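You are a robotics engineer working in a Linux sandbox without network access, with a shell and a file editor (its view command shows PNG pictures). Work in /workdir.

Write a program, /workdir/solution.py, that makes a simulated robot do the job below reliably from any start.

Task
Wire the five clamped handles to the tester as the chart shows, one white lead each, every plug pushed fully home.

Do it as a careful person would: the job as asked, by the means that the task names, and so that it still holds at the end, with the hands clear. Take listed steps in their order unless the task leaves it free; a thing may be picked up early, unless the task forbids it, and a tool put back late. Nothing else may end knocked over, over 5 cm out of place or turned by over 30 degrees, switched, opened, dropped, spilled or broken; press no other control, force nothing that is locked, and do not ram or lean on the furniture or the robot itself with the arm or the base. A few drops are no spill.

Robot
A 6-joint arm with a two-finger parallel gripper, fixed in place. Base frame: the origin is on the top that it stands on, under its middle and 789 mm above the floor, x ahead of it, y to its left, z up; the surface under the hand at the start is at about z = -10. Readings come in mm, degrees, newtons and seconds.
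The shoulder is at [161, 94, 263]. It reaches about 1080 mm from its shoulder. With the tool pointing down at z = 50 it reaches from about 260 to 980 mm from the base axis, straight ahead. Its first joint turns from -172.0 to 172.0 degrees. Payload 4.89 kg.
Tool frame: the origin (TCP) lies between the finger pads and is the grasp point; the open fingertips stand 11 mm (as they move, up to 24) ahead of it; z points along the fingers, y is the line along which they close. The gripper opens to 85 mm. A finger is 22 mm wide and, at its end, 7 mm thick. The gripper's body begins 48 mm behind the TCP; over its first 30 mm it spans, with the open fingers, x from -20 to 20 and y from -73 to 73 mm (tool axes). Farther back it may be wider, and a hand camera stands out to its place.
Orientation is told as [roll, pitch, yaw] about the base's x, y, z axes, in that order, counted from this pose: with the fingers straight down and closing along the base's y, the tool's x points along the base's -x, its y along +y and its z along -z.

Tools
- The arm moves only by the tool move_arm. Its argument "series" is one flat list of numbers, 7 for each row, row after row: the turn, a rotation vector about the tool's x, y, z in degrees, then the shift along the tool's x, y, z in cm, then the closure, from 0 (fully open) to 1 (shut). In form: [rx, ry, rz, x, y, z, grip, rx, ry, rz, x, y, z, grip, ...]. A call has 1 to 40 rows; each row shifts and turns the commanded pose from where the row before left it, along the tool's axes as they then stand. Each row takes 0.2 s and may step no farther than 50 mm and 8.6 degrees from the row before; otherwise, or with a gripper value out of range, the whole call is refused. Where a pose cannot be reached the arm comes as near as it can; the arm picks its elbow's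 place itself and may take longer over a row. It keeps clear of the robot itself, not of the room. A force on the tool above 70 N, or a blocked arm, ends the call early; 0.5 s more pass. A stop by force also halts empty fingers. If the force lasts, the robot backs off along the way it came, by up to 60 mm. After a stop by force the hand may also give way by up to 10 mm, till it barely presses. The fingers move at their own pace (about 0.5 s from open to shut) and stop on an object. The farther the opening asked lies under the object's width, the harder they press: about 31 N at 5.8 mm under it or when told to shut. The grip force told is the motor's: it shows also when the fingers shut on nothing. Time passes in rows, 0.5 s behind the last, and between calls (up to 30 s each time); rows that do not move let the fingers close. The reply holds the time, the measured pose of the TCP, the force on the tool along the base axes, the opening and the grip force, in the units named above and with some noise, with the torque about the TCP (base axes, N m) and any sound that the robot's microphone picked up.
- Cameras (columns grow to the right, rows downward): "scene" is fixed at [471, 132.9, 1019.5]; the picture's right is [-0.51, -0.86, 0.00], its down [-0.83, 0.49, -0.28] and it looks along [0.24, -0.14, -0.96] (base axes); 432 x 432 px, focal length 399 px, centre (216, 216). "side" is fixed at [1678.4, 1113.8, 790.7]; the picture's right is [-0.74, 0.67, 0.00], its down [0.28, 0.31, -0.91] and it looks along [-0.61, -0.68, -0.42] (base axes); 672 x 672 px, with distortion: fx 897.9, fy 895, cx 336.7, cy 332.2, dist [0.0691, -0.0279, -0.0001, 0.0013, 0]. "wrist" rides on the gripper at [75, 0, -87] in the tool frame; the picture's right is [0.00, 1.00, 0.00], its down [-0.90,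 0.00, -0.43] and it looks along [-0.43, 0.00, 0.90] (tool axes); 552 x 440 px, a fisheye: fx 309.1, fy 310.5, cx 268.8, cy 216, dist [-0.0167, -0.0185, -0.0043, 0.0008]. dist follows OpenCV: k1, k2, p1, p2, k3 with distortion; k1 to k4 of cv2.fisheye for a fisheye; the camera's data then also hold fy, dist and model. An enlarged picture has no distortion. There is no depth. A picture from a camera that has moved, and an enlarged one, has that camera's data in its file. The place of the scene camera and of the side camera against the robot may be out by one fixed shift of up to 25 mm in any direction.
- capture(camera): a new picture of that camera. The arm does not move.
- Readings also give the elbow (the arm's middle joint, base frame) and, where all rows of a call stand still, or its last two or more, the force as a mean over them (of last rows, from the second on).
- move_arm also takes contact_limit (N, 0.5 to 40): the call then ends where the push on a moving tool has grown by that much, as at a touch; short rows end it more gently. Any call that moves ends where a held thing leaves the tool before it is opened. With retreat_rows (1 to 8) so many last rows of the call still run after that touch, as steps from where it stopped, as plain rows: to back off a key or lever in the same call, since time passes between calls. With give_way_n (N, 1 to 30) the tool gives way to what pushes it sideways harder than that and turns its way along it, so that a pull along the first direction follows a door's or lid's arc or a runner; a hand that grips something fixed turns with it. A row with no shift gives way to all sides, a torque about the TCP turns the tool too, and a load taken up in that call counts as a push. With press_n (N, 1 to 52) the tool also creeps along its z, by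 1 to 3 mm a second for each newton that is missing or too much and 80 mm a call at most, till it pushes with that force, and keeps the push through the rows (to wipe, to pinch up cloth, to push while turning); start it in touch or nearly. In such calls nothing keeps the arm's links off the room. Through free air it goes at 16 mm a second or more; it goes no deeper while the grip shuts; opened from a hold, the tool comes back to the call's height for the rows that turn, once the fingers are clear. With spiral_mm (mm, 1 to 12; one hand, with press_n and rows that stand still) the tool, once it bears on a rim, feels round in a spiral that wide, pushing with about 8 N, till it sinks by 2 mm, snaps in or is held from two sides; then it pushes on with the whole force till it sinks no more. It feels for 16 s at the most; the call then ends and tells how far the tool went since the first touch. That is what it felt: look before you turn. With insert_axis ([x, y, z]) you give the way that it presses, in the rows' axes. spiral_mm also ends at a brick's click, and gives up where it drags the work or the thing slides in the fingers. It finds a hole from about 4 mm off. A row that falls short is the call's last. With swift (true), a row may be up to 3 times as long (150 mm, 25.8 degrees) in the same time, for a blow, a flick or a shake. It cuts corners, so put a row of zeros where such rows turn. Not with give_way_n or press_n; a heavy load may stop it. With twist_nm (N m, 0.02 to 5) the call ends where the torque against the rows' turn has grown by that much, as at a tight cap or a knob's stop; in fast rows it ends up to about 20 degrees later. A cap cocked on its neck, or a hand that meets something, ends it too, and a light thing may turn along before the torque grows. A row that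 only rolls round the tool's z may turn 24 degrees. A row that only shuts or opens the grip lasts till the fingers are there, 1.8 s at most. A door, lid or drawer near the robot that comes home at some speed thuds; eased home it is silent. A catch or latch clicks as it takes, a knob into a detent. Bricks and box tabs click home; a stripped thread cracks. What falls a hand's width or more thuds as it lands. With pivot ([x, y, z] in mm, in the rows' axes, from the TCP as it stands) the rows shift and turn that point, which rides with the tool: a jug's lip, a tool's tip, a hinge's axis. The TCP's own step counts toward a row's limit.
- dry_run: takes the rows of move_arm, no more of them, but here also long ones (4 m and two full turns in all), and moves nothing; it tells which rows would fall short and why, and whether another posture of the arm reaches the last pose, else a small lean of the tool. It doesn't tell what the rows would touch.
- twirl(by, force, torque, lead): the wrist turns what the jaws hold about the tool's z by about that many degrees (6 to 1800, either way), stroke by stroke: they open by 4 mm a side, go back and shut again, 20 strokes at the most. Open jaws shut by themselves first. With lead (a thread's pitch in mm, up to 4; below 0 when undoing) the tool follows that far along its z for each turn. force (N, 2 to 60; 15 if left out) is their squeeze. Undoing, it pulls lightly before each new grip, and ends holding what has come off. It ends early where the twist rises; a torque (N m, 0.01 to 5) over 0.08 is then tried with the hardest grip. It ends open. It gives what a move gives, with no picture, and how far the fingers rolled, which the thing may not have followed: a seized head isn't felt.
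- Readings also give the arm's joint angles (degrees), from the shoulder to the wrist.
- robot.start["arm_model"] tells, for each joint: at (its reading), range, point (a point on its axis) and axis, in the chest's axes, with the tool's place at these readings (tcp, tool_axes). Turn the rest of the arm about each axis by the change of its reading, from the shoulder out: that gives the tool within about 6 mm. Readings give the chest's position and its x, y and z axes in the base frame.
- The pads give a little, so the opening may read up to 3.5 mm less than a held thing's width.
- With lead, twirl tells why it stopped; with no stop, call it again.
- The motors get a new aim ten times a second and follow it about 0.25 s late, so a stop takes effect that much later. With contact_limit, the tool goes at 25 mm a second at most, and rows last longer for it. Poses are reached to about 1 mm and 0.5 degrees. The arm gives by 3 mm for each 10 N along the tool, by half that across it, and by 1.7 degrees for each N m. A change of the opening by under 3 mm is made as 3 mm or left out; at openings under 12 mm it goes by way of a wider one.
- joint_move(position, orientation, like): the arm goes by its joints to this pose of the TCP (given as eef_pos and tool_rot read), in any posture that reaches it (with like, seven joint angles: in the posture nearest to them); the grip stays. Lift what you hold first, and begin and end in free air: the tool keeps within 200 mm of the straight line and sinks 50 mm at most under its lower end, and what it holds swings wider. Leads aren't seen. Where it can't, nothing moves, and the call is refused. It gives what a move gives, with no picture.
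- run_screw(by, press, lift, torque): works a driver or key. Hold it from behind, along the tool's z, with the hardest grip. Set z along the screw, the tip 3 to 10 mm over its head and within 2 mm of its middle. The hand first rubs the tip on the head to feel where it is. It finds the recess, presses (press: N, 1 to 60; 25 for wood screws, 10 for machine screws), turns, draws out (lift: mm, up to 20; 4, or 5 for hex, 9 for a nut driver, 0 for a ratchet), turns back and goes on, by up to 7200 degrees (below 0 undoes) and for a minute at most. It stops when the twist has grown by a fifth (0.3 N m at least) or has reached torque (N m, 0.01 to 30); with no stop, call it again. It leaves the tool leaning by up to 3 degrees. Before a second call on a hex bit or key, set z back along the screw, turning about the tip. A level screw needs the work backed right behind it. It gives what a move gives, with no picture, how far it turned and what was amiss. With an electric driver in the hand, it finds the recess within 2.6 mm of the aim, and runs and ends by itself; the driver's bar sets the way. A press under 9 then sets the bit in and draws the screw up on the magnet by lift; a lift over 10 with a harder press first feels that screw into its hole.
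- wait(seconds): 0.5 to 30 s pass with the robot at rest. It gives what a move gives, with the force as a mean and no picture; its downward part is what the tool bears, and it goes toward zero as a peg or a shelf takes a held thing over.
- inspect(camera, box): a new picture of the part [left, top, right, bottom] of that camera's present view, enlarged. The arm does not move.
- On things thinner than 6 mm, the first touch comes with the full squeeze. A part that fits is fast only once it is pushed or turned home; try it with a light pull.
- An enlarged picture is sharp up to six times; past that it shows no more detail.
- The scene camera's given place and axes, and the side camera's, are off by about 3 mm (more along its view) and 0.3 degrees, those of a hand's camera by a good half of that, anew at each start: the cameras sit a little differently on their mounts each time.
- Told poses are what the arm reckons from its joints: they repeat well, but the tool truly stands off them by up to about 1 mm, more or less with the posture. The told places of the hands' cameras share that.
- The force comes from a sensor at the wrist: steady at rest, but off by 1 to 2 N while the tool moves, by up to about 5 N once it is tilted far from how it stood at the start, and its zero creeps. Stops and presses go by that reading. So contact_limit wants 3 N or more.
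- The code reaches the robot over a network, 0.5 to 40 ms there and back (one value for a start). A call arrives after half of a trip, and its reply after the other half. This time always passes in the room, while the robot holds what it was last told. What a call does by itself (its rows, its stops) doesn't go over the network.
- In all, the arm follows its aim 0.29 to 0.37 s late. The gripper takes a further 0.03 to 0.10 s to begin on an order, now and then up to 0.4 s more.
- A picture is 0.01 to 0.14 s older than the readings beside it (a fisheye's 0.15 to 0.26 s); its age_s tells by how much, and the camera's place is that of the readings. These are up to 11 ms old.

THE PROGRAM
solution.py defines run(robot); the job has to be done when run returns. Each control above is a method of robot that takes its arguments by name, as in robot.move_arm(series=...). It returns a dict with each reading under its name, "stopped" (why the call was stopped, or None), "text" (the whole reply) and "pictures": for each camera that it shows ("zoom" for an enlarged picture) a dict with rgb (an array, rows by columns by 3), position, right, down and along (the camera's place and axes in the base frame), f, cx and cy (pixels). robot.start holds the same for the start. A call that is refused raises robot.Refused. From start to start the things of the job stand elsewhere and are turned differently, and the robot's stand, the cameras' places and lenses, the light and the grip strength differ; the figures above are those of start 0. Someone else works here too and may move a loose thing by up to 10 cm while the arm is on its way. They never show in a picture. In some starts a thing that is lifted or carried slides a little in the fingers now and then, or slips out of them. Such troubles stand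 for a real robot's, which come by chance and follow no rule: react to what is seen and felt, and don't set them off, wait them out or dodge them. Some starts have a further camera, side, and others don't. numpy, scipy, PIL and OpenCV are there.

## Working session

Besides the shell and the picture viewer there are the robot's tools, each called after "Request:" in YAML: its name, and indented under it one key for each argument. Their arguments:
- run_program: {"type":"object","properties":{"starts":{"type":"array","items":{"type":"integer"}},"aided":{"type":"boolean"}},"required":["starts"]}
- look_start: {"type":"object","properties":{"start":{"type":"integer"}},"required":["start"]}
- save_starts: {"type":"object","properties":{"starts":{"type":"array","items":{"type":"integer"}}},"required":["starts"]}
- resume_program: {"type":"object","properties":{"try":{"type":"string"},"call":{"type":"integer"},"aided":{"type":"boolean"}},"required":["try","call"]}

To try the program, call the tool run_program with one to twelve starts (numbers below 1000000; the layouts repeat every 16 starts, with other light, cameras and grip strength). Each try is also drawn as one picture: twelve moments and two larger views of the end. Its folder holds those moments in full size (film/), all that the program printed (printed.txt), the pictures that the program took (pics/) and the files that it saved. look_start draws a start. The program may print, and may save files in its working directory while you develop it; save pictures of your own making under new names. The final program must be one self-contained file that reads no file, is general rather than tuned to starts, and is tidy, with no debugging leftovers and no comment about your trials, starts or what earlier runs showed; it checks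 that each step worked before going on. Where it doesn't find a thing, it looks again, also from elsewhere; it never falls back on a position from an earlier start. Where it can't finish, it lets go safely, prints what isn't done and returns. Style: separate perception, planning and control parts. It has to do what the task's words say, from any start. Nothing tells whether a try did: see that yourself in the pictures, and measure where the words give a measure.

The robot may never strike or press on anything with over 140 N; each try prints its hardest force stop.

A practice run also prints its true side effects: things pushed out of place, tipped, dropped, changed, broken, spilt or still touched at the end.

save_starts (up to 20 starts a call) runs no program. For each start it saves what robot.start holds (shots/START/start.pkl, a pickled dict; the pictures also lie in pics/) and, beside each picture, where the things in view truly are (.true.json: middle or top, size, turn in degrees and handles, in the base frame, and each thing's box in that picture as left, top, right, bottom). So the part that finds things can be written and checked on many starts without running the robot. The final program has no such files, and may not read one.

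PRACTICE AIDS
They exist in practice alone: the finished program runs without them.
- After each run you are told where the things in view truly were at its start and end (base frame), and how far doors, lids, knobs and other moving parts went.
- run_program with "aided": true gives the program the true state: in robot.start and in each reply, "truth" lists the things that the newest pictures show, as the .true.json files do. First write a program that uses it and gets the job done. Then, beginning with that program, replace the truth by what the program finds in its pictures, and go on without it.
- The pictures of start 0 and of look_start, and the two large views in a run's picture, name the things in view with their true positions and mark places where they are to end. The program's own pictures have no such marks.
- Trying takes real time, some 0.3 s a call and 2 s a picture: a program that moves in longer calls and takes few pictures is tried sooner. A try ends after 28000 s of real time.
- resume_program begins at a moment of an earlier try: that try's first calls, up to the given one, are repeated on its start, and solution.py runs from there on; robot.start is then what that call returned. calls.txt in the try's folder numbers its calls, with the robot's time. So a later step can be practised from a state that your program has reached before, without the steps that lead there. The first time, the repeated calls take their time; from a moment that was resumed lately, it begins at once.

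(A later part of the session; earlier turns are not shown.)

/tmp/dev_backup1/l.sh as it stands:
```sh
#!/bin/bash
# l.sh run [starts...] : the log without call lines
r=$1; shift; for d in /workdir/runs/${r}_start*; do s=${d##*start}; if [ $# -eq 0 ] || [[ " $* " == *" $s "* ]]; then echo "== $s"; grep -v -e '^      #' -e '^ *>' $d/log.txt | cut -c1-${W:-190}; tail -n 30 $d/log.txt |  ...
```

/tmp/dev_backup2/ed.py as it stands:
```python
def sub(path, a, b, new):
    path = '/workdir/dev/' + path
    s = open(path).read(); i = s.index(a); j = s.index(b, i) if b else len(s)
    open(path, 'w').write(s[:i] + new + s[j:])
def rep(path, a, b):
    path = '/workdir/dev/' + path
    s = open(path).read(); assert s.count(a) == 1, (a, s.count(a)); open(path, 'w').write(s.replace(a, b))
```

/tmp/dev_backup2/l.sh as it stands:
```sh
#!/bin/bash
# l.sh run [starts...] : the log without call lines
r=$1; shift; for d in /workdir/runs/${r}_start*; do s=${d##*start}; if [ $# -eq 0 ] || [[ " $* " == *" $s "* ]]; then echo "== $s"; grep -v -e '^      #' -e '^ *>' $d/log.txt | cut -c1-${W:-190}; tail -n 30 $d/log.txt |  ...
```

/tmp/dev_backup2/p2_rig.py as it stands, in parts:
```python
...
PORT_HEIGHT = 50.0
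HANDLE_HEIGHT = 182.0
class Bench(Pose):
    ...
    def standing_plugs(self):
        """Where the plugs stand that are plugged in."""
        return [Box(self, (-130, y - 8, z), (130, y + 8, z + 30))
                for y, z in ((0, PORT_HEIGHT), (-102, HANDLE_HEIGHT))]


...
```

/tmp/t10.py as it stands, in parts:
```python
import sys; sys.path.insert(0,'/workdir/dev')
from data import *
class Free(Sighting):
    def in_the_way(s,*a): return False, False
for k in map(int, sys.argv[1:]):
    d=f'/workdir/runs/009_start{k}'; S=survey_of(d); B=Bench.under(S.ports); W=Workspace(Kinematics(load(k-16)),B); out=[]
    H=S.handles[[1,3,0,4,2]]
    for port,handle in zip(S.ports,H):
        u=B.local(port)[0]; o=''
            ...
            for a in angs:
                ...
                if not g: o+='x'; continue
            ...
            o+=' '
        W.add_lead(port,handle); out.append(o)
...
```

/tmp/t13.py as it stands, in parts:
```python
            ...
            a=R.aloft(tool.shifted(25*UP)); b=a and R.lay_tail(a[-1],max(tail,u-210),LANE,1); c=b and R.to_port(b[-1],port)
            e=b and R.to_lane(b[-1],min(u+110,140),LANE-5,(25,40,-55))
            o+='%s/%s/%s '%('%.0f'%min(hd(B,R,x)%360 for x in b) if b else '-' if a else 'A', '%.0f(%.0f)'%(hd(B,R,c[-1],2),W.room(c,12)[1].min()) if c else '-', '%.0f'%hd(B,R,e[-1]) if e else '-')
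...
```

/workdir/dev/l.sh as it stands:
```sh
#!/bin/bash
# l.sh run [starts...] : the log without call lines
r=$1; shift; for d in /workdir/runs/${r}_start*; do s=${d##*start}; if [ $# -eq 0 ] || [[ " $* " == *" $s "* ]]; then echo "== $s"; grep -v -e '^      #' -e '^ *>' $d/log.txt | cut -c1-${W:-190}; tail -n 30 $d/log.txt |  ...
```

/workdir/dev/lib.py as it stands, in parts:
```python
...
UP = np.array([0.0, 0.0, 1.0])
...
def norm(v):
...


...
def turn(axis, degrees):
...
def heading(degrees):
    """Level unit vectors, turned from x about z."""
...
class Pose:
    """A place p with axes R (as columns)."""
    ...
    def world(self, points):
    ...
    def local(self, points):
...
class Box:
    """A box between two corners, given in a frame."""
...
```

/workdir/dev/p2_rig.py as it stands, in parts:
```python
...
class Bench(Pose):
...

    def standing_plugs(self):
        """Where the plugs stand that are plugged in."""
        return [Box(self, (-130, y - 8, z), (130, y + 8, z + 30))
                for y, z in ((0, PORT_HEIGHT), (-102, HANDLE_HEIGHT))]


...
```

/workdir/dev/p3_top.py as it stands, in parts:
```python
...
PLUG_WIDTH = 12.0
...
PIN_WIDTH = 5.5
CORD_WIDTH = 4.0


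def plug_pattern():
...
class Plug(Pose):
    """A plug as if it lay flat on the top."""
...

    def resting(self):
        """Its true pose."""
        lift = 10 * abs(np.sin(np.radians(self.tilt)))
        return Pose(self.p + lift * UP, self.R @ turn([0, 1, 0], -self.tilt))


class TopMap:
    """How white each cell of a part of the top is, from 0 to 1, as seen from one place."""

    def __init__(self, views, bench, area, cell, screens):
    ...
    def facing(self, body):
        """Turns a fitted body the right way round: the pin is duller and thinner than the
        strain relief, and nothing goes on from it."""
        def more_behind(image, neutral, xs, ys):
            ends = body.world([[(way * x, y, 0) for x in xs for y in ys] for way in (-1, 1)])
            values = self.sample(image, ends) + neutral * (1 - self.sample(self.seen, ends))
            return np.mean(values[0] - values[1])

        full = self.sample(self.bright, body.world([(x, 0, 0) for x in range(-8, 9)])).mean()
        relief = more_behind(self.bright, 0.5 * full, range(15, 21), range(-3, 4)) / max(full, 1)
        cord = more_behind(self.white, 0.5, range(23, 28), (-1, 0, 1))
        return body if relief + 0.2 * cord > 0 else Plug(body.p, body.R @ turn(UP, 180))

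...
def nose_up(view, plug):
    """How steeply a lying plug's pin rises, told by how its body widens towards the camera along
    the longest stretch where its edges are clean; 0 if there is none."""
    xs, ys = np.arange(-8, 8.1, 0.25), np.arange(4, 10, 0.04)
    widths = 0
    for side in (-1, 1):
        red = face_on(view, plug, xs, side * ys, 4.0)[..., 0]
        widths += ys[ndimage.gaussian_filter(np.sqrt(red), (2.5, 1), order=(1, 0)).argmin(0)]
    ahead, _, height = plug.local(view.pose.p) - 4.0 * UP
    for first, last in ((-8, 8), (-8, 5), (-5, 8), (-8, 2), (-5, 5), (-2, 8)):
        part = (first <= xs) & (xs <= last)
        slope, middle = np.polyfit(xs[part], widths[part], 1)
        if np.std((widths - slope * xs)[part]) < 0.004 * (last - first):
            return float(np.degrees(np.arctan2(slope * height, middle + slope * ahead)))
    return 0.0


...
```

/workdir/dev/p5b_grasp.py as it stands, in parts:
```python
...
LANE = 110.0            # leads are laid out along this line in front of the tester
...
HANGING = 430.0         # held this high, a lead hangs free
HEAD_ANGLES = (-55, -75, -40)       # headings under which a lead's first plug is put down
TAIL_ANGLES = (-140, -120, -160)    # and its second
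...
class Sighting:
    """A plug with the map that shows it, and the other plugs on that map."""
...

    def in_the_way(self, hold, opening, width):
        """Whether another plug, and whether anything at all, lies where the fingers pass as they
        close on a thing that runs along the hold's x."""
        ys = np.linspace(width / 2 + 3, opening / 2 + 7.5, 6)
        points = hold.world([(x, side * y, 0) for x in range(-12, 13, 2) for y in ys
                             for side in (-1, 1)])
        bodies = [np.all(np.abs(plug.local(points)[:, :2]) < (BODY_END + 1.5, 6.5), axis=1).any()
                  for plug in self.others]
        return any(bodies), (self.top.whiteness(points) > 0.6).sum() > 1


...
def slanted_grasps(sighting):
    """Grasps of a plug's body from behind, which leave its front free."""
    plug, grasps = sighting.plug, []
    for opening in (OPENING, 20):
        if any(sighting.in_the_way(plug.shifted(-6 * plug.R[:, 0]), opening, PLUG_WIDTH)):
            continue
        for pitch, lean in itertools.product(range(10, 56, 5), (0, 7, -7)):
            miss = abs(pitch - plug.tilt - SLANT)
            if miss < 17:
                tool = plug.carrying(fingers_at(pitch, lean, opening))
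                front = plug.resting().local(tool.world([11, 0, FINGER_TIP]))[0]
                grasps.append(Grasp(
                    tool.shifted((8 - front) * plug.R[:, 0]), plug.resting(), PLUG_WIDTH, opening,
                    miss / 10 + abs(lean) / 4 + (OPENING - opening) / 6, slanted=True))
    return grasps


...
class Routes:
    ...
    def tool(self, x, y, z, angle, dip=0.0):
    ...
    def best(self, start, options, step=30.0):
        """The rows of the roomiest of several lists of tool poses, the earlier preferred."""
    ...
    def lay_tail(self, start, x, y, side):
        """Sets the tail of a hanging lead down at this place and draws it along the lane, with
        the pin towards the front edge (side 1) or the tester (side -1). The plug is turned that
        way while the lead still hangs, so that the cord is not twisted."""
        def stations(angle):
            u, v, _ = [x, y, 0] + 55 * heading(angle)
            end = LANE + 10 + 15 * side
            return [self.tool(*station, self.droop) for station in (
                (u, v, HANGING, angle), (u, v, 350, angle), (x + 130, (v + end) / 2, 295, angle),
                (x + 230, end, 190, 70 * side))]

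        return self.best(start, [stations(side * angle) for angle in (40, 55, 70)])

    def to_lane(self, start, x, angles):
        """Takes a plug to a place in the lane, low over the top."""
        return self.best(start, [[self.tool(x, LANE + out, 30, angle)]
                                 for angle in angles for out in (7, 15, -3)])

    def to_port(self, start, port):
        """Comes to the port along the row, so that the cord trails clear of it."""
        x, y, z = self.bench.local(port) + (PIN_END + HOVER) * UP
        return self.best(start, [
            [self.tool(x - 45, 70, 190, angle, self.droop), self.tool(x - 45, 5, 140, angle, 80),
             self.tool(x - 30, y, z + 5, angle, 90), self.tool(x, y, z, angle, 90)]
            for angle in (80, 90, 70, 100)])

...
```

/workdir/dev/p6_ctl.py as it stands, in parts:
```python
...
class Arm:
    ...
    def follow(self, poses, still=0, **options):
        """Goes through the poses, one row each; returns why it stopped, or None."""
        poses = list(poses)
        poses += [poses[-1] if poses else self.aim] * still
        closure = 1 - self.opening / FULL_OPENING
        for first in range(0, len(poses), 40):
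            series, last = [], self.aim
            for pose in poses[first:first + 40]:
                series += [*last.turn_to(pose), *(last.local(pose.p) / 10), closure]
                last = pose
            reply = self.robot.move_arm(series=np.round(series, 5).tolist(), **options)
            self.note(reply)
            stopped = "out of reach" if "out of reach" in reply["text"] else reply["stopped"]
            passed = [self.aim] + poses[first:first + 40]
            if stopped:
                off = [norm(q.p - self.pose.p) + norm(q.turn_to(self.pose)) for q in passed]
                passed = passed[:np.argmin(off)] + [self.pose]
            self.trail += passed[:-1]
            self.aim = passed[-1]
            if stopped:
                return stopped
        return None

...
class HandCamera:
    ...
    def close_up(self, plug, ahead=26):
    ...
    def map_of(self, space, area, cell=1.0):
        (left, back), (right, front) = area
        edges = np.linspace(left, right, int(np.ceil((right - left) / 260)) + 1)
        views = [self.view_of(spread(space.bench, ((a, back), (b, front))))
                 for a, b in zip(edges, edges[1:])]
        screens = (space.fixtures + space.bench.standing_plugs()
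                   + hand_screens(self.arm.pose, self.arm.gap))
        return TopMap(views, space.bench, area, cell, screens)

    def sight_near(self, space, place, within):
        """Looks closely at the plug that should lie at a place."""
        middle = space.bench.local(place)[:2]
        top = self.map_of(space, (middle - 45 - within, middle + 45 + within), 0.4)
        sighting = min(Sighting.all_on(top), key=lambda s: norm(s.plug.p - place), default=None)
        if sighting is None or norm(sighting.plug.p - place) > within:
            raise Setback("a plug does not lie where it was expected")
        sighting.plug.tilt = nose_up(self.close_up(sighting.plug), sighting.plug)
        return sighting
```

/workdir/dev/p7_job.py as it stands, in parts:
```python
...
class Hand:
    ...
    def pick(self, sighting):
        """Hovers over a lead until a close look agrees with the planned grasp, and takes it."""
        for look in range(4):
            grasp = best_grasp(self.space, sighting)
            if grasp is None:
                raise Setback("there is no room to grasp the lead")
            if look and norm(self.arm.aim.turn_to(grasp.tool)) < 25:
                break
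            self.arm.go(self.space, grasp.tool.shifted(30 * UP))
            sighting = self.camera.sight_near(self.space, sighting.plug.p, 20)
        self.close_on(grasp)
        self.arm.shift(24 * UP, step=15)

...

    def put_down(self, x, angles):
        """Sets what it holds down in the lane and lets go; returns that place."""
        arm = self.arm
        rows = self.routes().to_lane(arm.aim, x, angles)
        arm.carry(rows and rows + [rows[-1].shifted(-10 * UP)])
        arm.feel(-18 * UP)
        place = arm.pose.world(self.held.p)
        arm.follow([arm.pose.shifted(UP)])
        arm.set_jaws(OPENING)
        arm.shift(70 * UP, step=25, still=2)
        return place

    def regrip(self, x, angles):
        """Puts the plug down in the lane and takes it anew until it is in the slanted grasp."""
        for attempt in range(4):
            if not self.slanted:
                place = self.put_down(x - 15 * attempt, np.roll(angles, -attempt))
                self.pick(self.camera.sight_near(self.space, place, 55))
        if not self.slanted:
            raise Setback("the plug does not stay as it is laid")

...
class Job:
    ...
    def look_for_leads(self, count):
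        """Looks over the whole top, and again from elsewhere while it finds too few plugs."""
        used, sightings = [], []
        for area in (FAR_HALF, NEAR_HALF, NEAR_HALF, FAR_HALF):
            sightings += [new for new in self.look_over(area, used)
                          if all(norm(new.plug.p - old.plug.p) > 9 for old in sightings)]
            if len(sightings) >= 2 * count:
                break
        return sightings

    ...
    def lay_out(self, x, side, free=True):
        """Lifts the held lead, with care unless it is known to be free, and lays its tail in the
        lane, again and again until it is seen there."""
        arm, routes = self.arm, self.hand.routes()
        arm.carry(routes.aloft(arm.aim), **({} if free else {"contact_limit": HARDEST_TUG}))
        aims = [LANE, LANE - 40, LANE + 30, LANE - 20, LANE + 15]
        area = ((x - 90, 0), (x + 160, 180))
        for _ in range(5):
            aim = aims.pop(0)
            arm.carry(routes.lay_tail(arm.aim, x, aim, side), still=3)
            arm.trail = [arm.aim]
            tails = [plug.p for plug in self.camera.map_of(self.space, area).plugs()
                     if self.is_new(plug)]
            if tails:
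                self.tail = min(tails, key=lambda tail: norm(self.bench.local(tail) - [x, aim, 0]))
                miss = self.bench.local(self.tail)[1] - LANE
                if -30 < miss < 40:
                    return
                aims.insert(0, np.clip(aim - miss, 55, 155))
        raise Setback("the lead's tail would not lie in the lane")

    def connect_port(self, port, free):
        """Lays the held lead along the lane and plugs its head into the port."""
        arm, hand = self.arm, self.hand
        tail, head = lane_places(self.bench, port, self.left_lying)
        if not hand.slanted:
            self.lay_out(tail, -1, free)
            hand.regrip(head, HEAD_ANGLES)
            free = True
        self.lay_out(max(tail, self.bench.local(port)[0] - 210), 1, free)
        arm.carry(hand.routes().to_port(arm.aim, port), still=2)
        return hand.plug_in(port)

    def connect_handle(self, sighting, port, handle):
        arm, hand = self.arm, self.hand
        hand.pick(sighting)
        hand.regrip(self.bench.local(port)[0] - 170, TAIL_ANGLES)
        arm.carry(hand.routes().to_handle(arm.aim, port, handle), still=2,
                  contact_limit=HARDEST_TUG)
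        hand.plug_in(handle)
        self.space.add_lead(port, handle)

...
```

```bash
cd /workdir && W=170 dev/l.sh 022 34 | grep -v '^ *\[' | head -120
```

```text
== 34
<survey @11 (. [[793.6  -2.6  48.2]
  <look_over @14 (P(214,80 h95 c309) P(182,50 h58 c3) P(293,70 h68 c423) P(353,2 h118 c345+) P(305,-2 h50 c267+) P(365,28 h69 c228+) P(355,-104 h83 c228+))  
  <look_over @17 (P(-273,112 h109 c351+) P(-302,-40 h119 c102) P(-334,129 h130 c351+) P(-187,3 h103 c78))  
  <next_lead @17 P(-273,112 h109 c351+)  cpu1.1
   <nose_up @20 1.57 TRUE [-0.6  0.5 -1.2] tilt 90 
   <close_on @25  move(-272,111 h109 z[ 0.  0. -1.] w12 o26 c0 cost0.0) Pose([ 0.6  0.  17.6] 91.6) 
  <lay_out @30  x-140 side -1 tail [-127.9  138.4] 
   <nose_up @37 12.01 TRUE [ 2.2 -0.5  0.8] tilt 100 
    <nose_up @40 10.93 TRUE [-0.6 -0.4  0.8] tilt 100 
    <close_on @45  SLANT(156,123 h-50 z[ 0.5 -0.6 -0.6] w12 o26 c0 cost0.1) Pose([-1.4 -0.  24.1] 46.1) 
  <lay_out @50  x-90 side 1 tail [-70.  93.] 
   <plug_advance @52 (0.60 0.65) TRUE [ 0.7 -0.2 -0.7] tilt 0 
   <push_home @66  seated 1 tip [10.6 -0.9 -0.8] 
  <look_over @73 (P(-73,88 h177 c60) P(213,80 h92 c39) P(183,50 h59 c3) P(-187,4 h-88 c3))  
 <find_free_end @73 P(-73,88 h177 c60)  
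   <nose_up @76 -22.90 TRUE [3.8 0.2 3.8] tilt 64 
   <close_on @81  move(-68,86 h174 z[-0.  -0.2 -1. ] w12 o20 c0 cost2.9) Pose([-0.2 -0.  18.2] 66.3) 
   <nose_up @89 0.49 TRUE [0.4 1.1 0.8] tilt 90 
    <nose_up @92 0.34 TRUE [-0.7  0.5  0.8] tilt 90 
    <close_on @97  SLANT(-54,120 h-162 z[-0.7 -0.2 -0.7] w12 o26 c0 cost0.0) Pose([-2.   0.  24.9] 45.6) 
   <plug_advance @100 (-1.20 0.42) TRUE [ 1.3 -0.3  2.1] tilt 0 
   <push_home @113  seated 2 tip [ 9.6  0.6 -1.1] 
Port 1 is wired.
  <look_over @120 (P(213,80 h95 c309) P(292,70 h69 c423) P(182,50 h58 c3) P(353,2 h121 c345+) P(305,-2 h50 c264+) P(364,28 h69 c225+) P(354,-105 h84 c225+))  
  <look_over @123 (P(-302,-40 h120 c99) P(-183,4 h98 c75))  
  <next_lead @123 P(-302,-40 h120 c99)  cpu1.1
   <nose_up @126 -1.77 TRUE [ 0.2  0.2 -0.2] tilt 87 
   <close_on @131  move(-301,-40 h119 z[-0.1 -0.3 -0.9] w12 o20 c0 cost3.3) Pose([ 1.8 -0.  23.4] 103.3) 
  <lay_out @135  x-160 side -1 tail [-156.3  115.2] 
   <nose_up @142 -26.58 TRUE [ 4.9 -1.3  4.8] tilt 63 
    <nose_up @145 -26.45 TRUE [ 1.7 -1.2  4.8] tilt 63 
    <close_on @150  SLANT(128,114 h-40 z[ 0.3 -0.2 -0.9] w12 o26 c0 cost0.1) Pose([ 4.5 -0.  18.6] 43.9) 
  <lay_out @155  x-150 side 1 tail [-59.8  94.4] 
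   <plug_advance @157 (2.50 0.68) TRUE [ 2.  -0.2 -0.1] tilt 1 
   <push_home @174  seated 3 tip [11.3 -0.5 -1.8] 
  <look_over @181 (P(-52,76 h165 c153) P(116,-46 h-106 c3))  
 <find_free_end @181 P(-52,76 h165 c153)  
   <nose_up @184 -23.88 TRUE [ 7.7 -0.1  3.8] tilt 63 
   <close_on @189  move(-46,72 h159 z[ 0.4 -0.4 -0.8] w12 o20 c0 cost7.2) Pose([-5.4 -0.  26.8] 95.6) 
   <nose_up @197 4.89 TRUE [1.7 2.1 0.8] tilt 90 
    <nose_up @200 0.53 TRUE [0.2 1.  0.8] tilt 90 
    <close_on @205  SLANT(-110,121 h179 z[-0.7  0.  -0.7] w12 o26 c0 cost0.1) Pose([-1.8 -0.  24.9] 45.4) 
   <plug_advance @208 (-1.20 0.39) TRUE [1.1 0.  2. ] tilt 1 
   <push_home @221  seated 4 tip [ 9.9  1.  -0.4] 
Port 2 is wired.
  <look_over @228 (P(214,80 h95 c309) P(182,50 h58 c3) P(293,69 h69 c423) P(353,2 h117 c345+) P(305,-3 h50 c264+) P(364,27 h69 c174))  
  <next_lead @228 P(182,50 h58 c3)  
   <nose_up @231 2.05 TRUE [-3.4 -0.3 -1.2] tilt 88 
   <nose_up @234 -3.38 TRUE [-0.2 -0.  -1.2] tilt 88 
   <nose_up @237 1.18 TRUE [-3.8 -0.3 -1.2] tilt 88 
   <nose_up @240 -1.49 TRUE [-0.3 -0.  -1.2] tilt 88 
   <close_on @245  SLANT(181,46 h-122 z[-0.3 -0.5 -0.8] w12 o26 c0 cost1.1) Pose([ 0.7 -0.  25.3] 56.3) 
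  <lay_out @251  x-210 side 1 tail [-151.7  140.7] 
   <plug_advance @253 (-3.00 0.40) TRUE [-3.6 -0.1 -0.5] tilt 180 
   <push_home @310  seated 4 tip [ 4.2 -1.3  1.3] 
  !!SETBACK plug_in @317 the plug did not snap home
Trying again: the plug did not snap home.
  <look_over @328 (P(293,70 h69 c234) P(42,111 h-77 c6) P(365,28 h69 c174) P(306,-2 h50 c267+) P(353,3 h120 c150))  
  <look_over @331 (P(-141,138 h-140 c42))  
  <next_lead @331 P(42,111 h-77 c6)  
   <nose_up @334 -34.15 TRUE [-0.5 -0.6  5.8] tilt 56 
   <nose_up @337 -33.10 TRUE [3.3 0.4 5.8] tilt 56 
   <close_on @342  move(47,110 h-99 z[-0.  -0.3 -1. ] w12 o26 c0 cost0.4) Pose([ 1.4  0.  15.5] 41.5) 
  <lay_out @346  x-220 side -1 tail [-140.9  119.3] 
   <nose_up @353 -30.36 TRUE [-0.5 -1.2  3.8] tilt 61 
    <nose_up @356 -29.04 TRUE [ 2.8 -0.7  3.8] tilt 61 
    <close_on @361  move(73,105 h-71 z[ 0.1 -0.2 -1. ] w12 o26 c0 cost0.4) Pose([ 1.  -0.  15.7] 46.0) 
   <nose_up @369 -26.89 TRUE [ 1.  -0.4  3.8] tilt 63 
    <nose_up @372 -26.37 TRUE [ 2.9 -0.3  3.8] tilt 63 
    <close_on @377  move(57,108 h-83 z[ 0.  -0.3 -1. ] w12 o26 c0 cost0.4) Pose([ 0.4 -0.  16.3] 48.7) 
   <nose_up @385 -21.49 TRUE [ 0.8 -1.2  2.8] tilt 72 
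    <nose_up @388 -16.97 TRUE [ 3.1 -0.3  2.8] tilt 72 
    <close_on @393  move(44,109 h-67 z[ 0.1 -0.2 -1. ] w12 o26 c0 cost1.5) Pose([-8.  -0.  15.7] 58.4) 
   <nose_up @401 -17.68 TRUE [ 1.5 -0.6  1.8] tilt 71 
    <nose_up @404 -19.74 TRUE [ 2.7 -0.6  1.8] tilt 71 
    <close_on @409  move(27,114 h-64 z[ 0.1 -0.2 -1. ] w12 o26 c0 cost0.4) Pose([ 0.5 -0.  17.3] 55.3) 
  !!SETBACK regrip @410 the plug does not stay as it is laid
Trying again: the plug does not stay as it is laid.
  <look_over @418 (P(293,69 h69 c423) P(353,2 h120 c345+) P(305,-3 h50 c264+) P(29,114 h-56 c6) P(364,27 h69 c174) P(355,-98 h86 c234+))  
  <next_lead @418 P(29,114 h-56 c6)  
   <nose_up @421 -21.43 TRUE [ 0.2 -0.3  2.8] tilt 69 
   <nose_up @424 -20.81 TRUE [2.4 0.1 2.8] tilt 69 
   <close_on @429  move(32,114 h-64 z[ 0.1 -0.2 -1. ] w12 o26 c0 cost0.4) Pose([ 0.5  0.  17.2] 54.0) 
  <lay_out @433  x-220 side -1 tail [-107.8  125. ] 
   <nose_up @440 -25.72 TRUE [ 0.9 -0.1  4.8] tilt 60 
    <nose_up @443 -29.02 TRUE [ 2.5 -0.3  4.8] tilt 60 
    <close_on @448  SLANT(71,107 h-60 z[ 0.1 -0.2 -1. ] w12 o26 c0 cost0.1) Pose([ 5.2  0.  17.1] 45.9) 
  <lay_out @453  x-210 side 1 tail [-203.4  117.8] 
   <plug_advance @455 (2.60 0.69) TRUE [3.3 0.  1.5] tilt 2 
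   <push_home @467  seated 5 tip [10.4 -0.8 -3.9] 
  <look_over @474 (P(-208,116 h128 c177))  
 <find_free_end @474 P(-208,116 h128 c177)  
   <nose_up @477 -0.48 TRUE [-0.1  0.5  0.8] tilt 90 
   <nose_up @480 -1.51 TRUE [0.4 0.6 0.8] tilt 90 
   <close_on @485  move(-207,115 h128 z[ 0.  0. -1.] w12 o26 c0 cost0.0) Pose([-0.1  0.  17.4] 88.2) 
   <nose_up @493 -0.88 TRUE [ 1.   0.7 -1.2] tilt 90 
    <nose_up @496 -1.07 TRUE [ 0.2  0.7 -1.2] tilt 90 
    <close_on @501  SLANT(-174,115 h-170 z[-0.7 -0.1 -0.7] w12 o26 c0 cost0.3) Pose([-1.4 -0.  25.4] 43.9) 
   <plug_advance @504 (-0.90 0.52) TRUE [ 1.4 -0.1 -1.1] tilt 2 
   <push_home @530  seated 6 tip [8.8 0.6 0.6] 
Port 3 is wired.
  <look_over @537 (P(293,70 h69 c423) P(353,2 h119 c345+) P(305,-2 h50 c264+) P(364,28 h69 c345+))  
  <next_lead @537 P(293,70 h69 c423)  
   <nose_up @540 0.41 TRUE [-0.6  0.3 -1.2] tilt 90 
   <close_on @545  SLANT(293,69 h68 z[ 0.1  0.5 -0.9] w12 o26 c0 cost5.2) Pose([-0.  -0.  26.8] 60.5) 
  <lay_out @549  x-270 side 1 tail [-181.1   87.3] 
   <plug_advance @551 (0.30 0.56) TRUE [ 0.8 -0.   0.2] tilt 1 
   <push_home @564  seated 7 tip [10.6 -0.7 -1.5] 
  <look_over @571 (P(-184,86 h-173 c78))  
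 <find_free_end @571 P(-184,86 h-173 c78)  
   <nose_up @574 -18.67 TRUE [3.9 0.3 2.8] tilt 68 
   <close_on @579  SLANT(-182,83 h-179 z[-0.2 -0.1 -1. ] w12 o26 c0 cost4.2) Pose([ 3.9 -0.  19.3] 61.4) 
   <plug_advance @582 (3.70 0.64) TRUE [4.4 0.  1.4] tilt 3 
   <push_home @594  seated 8 tip [9.7 0.5 1. ] 
Port 4 is wired.
  <look_over @601 (P(350,4 h119 c348+) P(365,27 h68 c348+))  
  <next_lead @601 P(365,27 h68 c348+)  
   <nose_up @604 1.86 TRUE [-0.2 -0.1 -1.2] tilt 92 
   !!SETBACK close_on @608 the fingers came down on something
```

```bash
cd /workdir/dev && cat > /tmp/ed1.py <<'EOF'
from ed import *
# 1 leaning
rep('p6_ctl.py','''            if stopped:
                return stopped
        return None
''','''            if stopped or "leant on" in reply["text"]:
                return stopped or "one of its links touched something"
        return None
''')
# 2 facing
rep('p3_top.py','''        relief = more_behind(self.bright, 0.5 * full, range(15, 21), range(-3, 4)) / max(full, 1)
        cord = more_behind(self.white, 0.5, range(23, 28), (-1, 0, 1))
        return body if relief + 0.2 * cord > 0 else Plug(body.p, body.R @ turn(UP, 180))''',
'''        relief = more_behind(self.bright, 0.72 * full, range(15, 21), range(-3, 4)) / max(full, 1)
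        cord = more_behind(self.white, 0.6, range(23, 28), (-1, 0, 1))
        return body if relief + 0.35 * cord > 0 else Plug(body.p, body.R @ turn(UP, 180))''')
# 3 lift
rep('p3_top.py','''    def resting(self):
        """Its true pose."""
        lift = 10 * abs(np.sin(np.radians(self.tilt)))
        return Pose(self.p + lift * UP, self.R @ turn([0, 1, 0], -self.tilt))
''','''    def resting(self):
        """Its true pose."""
        return Pose(self.p + LIFT * abs(self.tilt) * UP, self.R @ turn([0, 1, 0], -self.tilt))

    def note_tilt(self, tilt, eye):
        """A tilted plug stands higher, and so nearer to the eye than it seemed."""
        ahead, _, height = self.local(eye)
        self.p, self.tilt = self.world([LIFT * abs(tilt) * ahead / height, 0, 0]), tilt
''')
rep('p3_top.py','''CORD_WIDTH = 4.0
''','''CORD_WIDTH = 4.0
LIFT = 0.21             # how far a lying plug's middle rises with each degree of tilt
''')
rep('p6_ctl.py','''        sighting.plug.tilt = nose_up(self.close_up(sighting.plug), sighting.plug)
''','''        sighting.plug.note_tilt(nose_up(self.close_up(sighting.plug), sighting.plug), top.eye)
''')
rep('p3_top.py','''        if np.std((widths - slope * xs)[part]) < 0.004 * (last - first):
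''','''        if np.std((widths - slope * xs)[part]) < 0.004 * (last - first) and abs(ahead) < height:
''')
rep('p5b_grasp.py','range(10, 56, 5)','range(-10, 56, 5)')
# 4 neighbours
rep('p5b_grasp.py','''    def in_the_way(self''','''    def recalling(self, earlier):
        """This sighting with those plugs of an earlier one added that are now out of sight."""
        hidden = [old for old in earlier.others
                  if all(norm(old.p - plug.p) > 9 for plug in [self.plug] + self.others)]
        return Sighting(self.top, self.plug, self.others + hidden)

    def in_the_way(self''')
rep('p7_job.py','''sighting.plug.p, 20)
''','''sighting.plug.p, 20).recalling(sighting)
''')
# 5 to_lane
sub('p5b_grasp.py','HEAD_ANGLES =','NEAR_HALF','''# Where across the lane, and under which headings, a lead's first and second plug are put down.
HEAD_BERTHS = [(LANE + out, angle) for angle in (-55, -75, -40) for out in (-8, 2, 12)]
TAIL_BERTHS = [(LANE + out, angle) for angle in (-140, -120, -160) for out in (7, 15, -3)]
''')
sub('p5b_grasp.py','    def to_lane','    def to_port','''    def to_lane(self, start, x, berths):
        """Takes a plug to a place in the lane, low over the top and as level as can be."""
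        ways = (self.best(start, [[self.tool(x, y, 30, angle, dip)] for y, angle in berths])
                for dip in (0, self.droop / 2, self.droop))
        return next(filter(None, ways), None)

''')
rep('p7_job.py','def put_down(self, x, angles)','def put_down(self, x, berths)')
rep('p7_job.py','to_lane(arm.aim, x, angles)','to_lane(arm.aim, x, berths)')
rep('p7_job.py','def regrip(self, x, angles)','def regrip(self, x, berths)')
rep('p7_job.py','np.roll(angles, -attempt)','np.roll(berths, -3 * attempt, axis=0)')
rep('p7_job.py','HEAD_ANGLES','HEAD_BERTHS'); rep('p7_job.py','TAIL_ANGLES','TAIL_BERTHS')
# 6 lay_tail
sub('p5b_grasp.py','        def stations(angle):\n            u, v, _ = [x, y, 0] + 55','        return self.best(start, [stations(side','''        sag = 0.9 * max(self.droop, -25)

        def stations(angle):
            u, v, _ = [x, y, 0] + 55 * heading(angle)
            end = LANE + 3 + 22 * side
            return [self.tool(*station, self.droop) for station in (
                (u, v, HANGING, angle), (u, v, 350 - sag, angle),
                (x + 130, (v + end) / 2, 295 - sag, angle), (x + 230, end, 190 - sag / 2, 70 * side))]

''')
sub('p7_job.py','        aims = [LANE, LANE - 40','        area = ((x - 90','''        line = LANE - 10 + 10 * side
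        aims = [line + out for out in (0, -40, 30, -20, 15)]
''')
rep('p7_job.py','[1] - LANE\n','[1] - line\n')
# 7 screen
rep('p2_rig.py','''    def standing_plugs(self):
        """Where the plugs stand that are plugged in."""
        return [Box(self, (-130, y - 8, z), (130, y + 8, z + 30))
                for y, z in ((0, PORT_HEIGHT), (-102, HANDLE_HEIGHT))]''','''    def wired_places(self):
        """Where the plugs stand that are plugged in, and the gap that their cords span."""
        rows = [Box(self, (-130, y - 8, z), (130, y + 8, z + 30))
                for y, z in ((0, PORT_HEIGHT), (-102, HANDLE_HEIGHT))]
        return rows + [Box(self, (-150, -78, 0), (150, -22, PLUG_WIDTH))]''')
rep('p6_ctl.py','standing_plugs','wired_places')
EOF
python3 /tmp/ed1.py 2>&1 || (cp /tmp/ed1.py . && python3 ed1.py; rm ed1.py); cd .. && dev/build.sh dev/dbg.py && sed -i 's/R.to_lane(b\[-1\],min(u+110,140),LANE-5,(25,40,-55))/R.to_lane(b[-1],head,HEAD_BERTHS)/' /tmp/t13.py && (python3 /tmp/t13.py 16 18 19 20 21 22 23 25 26 27 > /tmp/o13 & python3 /tmp/t10.py 16 18 19 20 21 22 23 25 26 27; wait; cat /tmp/o13)
```

```text
Traceback (most recent call last):
  File "/tmp/ed1.py", line 1, in <module>
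    from ed import *
ModuleNotFoundError: No module named 'ed'
16 9999 9998 | 9999 9998 | 9999 9996 | 9999 9997 | 9999 9998 
18 9999 9998 | 9999 9998 | 9999 9986 | 9999 9997 | 9999 9997 
19 9999 9998 | 9999 9998 | 9999 9996 | 999x 9997 | 999x 9998 
20 9999 9998 | 9999 9998 | 9999 9996 | 9999 9997 | 999x 9998 
21 9997 9998 | 9997 9998 | 9999 9996 | 9999 9997 | 9999 9998 
22 9999 9998 | 9999 9998 | 9999 9996 | 9990 9997 | 999x 9998 
23 9999 9998 | 9999 9998 | 9999 9986 | 9999 9997 | 9999 9997 
25 9999 9998 | 9999 9998 | 9999 9976 | 9999 9997 | 9999 9997 
26 9997 9998 | 9997 9998 | 9998 9996 | 9998 9997 | 9999 9998 
27 9999 9998 | 9999 9998 | 9999 9996 | 9990 9997 | 999x 9998 
16 40/80(500)/-55 40/80(500)/-55 40/80(500)/-55 | 40/80(40)/-55 40/80(39)/-55 40/80(33)/-55 | 40/80(40)/-55 40/80(37)/-55 40/80(31)/-55 | 40/80(40)/-55 40/80(41)/-55 40/80(43)/-55 | 40/80(40)/-55 40/80(39)/-55 40/80(33)/-55 
18 40/80(500)/-55 40/80(500)/-55 40/80(500)/-55 | 40/80(41)/-55 40/80(40)/-55 40/80(33)/-55 | 40/80(41)/-55 40/80(38)/-55 40/80(31)/-55 | 40/80(41)/-55 40/80(42)/-55 40/80(43)/-55 | 40/80(41)/-55 40/80(40)/-55 40/80(33)/-55 
19 40/80(500)/-55 40/80(500)/-55 40/80(500)/-55 | 40/80(41)/-55 40/80(40)/-55 40/80(33)/-55 | 40/80(41)/-55 40/80(38)/-55 40/80(31)/-55 | 40/80(41)/-55 40/80(42)/-55 40/80(43)/-55 | 40/80(41)/-55 40/80(40)/-55 40/80(33)/-55 
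20 40/80(500)/-55 40/80(500)/-55 40/80(500)/-55 | 40/80(41)/-55 40/80(40)/-55 40/80(33)/-55 | 40/80(41)/-55 40/80(38)/-55 40/80(31)/-55 | 40/80(41)/-55 40/80(42)/-55 40/80(43)/-55 | 40/80(41)/-55 40/80(40)/-55 40/80(33)/-55 
21 40/80(500)/-55 40/80(500)/-55 40/80(500)/-55 | 40/80(41)/-55 40/80(40)/-55 40/80(33)/-55 | 40/80(41)/-55 40/80(38)/-55 40/80(31)/-55 | 40/80(41)/-55 40/80(42)/-55 40/80(43)/-55 | 40/80(41)/-55 40/80(40)/-55 40/80(33)/-55 
22 40/80(500)/-55 40/80(500)/-55 40/80(500)/-55 | 40/80(40)/-55 40/80(39)/-55 40/80(33)/-55 | 40/80(40)/-55 40/80(37)/-55 40/80(31)/-55 | 40/80(40)/-55 40/80(41)/-55 40/80(43)/-55 | 40/80(40)/-55 40/80(39)/-55 40/80(33)/-55 
23 40/80(500)/-55 40/80(500)/-55 40/80(500)/-55 | 40/80(40)/-55 40/80(40)/-55 40/80(33)/-55 | 40/80(40)/-55 40/80(38)/-55 40/80(31)/-55 | 40/80(40)/-55 40/80(41)/-55 40/80(43)/-55 | 40/80(40)/-55 40/80(40)/-55 40/80(33)/-55 
25 40/80(500)/-55 40/80(500)/-55 40/80(500)/-55 | 40/80(40)/-55 40/80(39)/-55 40/80(33)/-55 | 40/80(40)/-55 40/80(37)/-55 40/80(31)/-55 | 40/80(40)/-55 40/80(41)/-55 40/80(43)/-55 | 40/80(40)/-55 40/80(39)/-55 40/80(33)/-55 
26 40/80(500)/-55 40/80(500)/-55 40/80(500)/-55 | 40/80(40)/-55 40/80(40)/-55 40/80(33)/-55 | 40/80(40)/-55 40/80(38)/-55 40/80(31)/-55 | 40/80(40)/-55 40/80(42)/-55 40/80(43)/-55 | 40/80(40)/-55 40/80(40)/-55 40/80(33)/-55 
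27 40/80(500)/-55 40/80(500)/-55 40/80(500)/-55 | 40/80(40)/-55 40/80(40)/-55 40/80(33)/-55 | 40/80(40)/-55 40/80(38)/-55 40/80(31)/-55 | 40/80(40)/-55 40/80(41)/-55 40/80(43)/-55 | 40/80(40)/-55 40/80(40)/-55 40/80(33)/-55 
```

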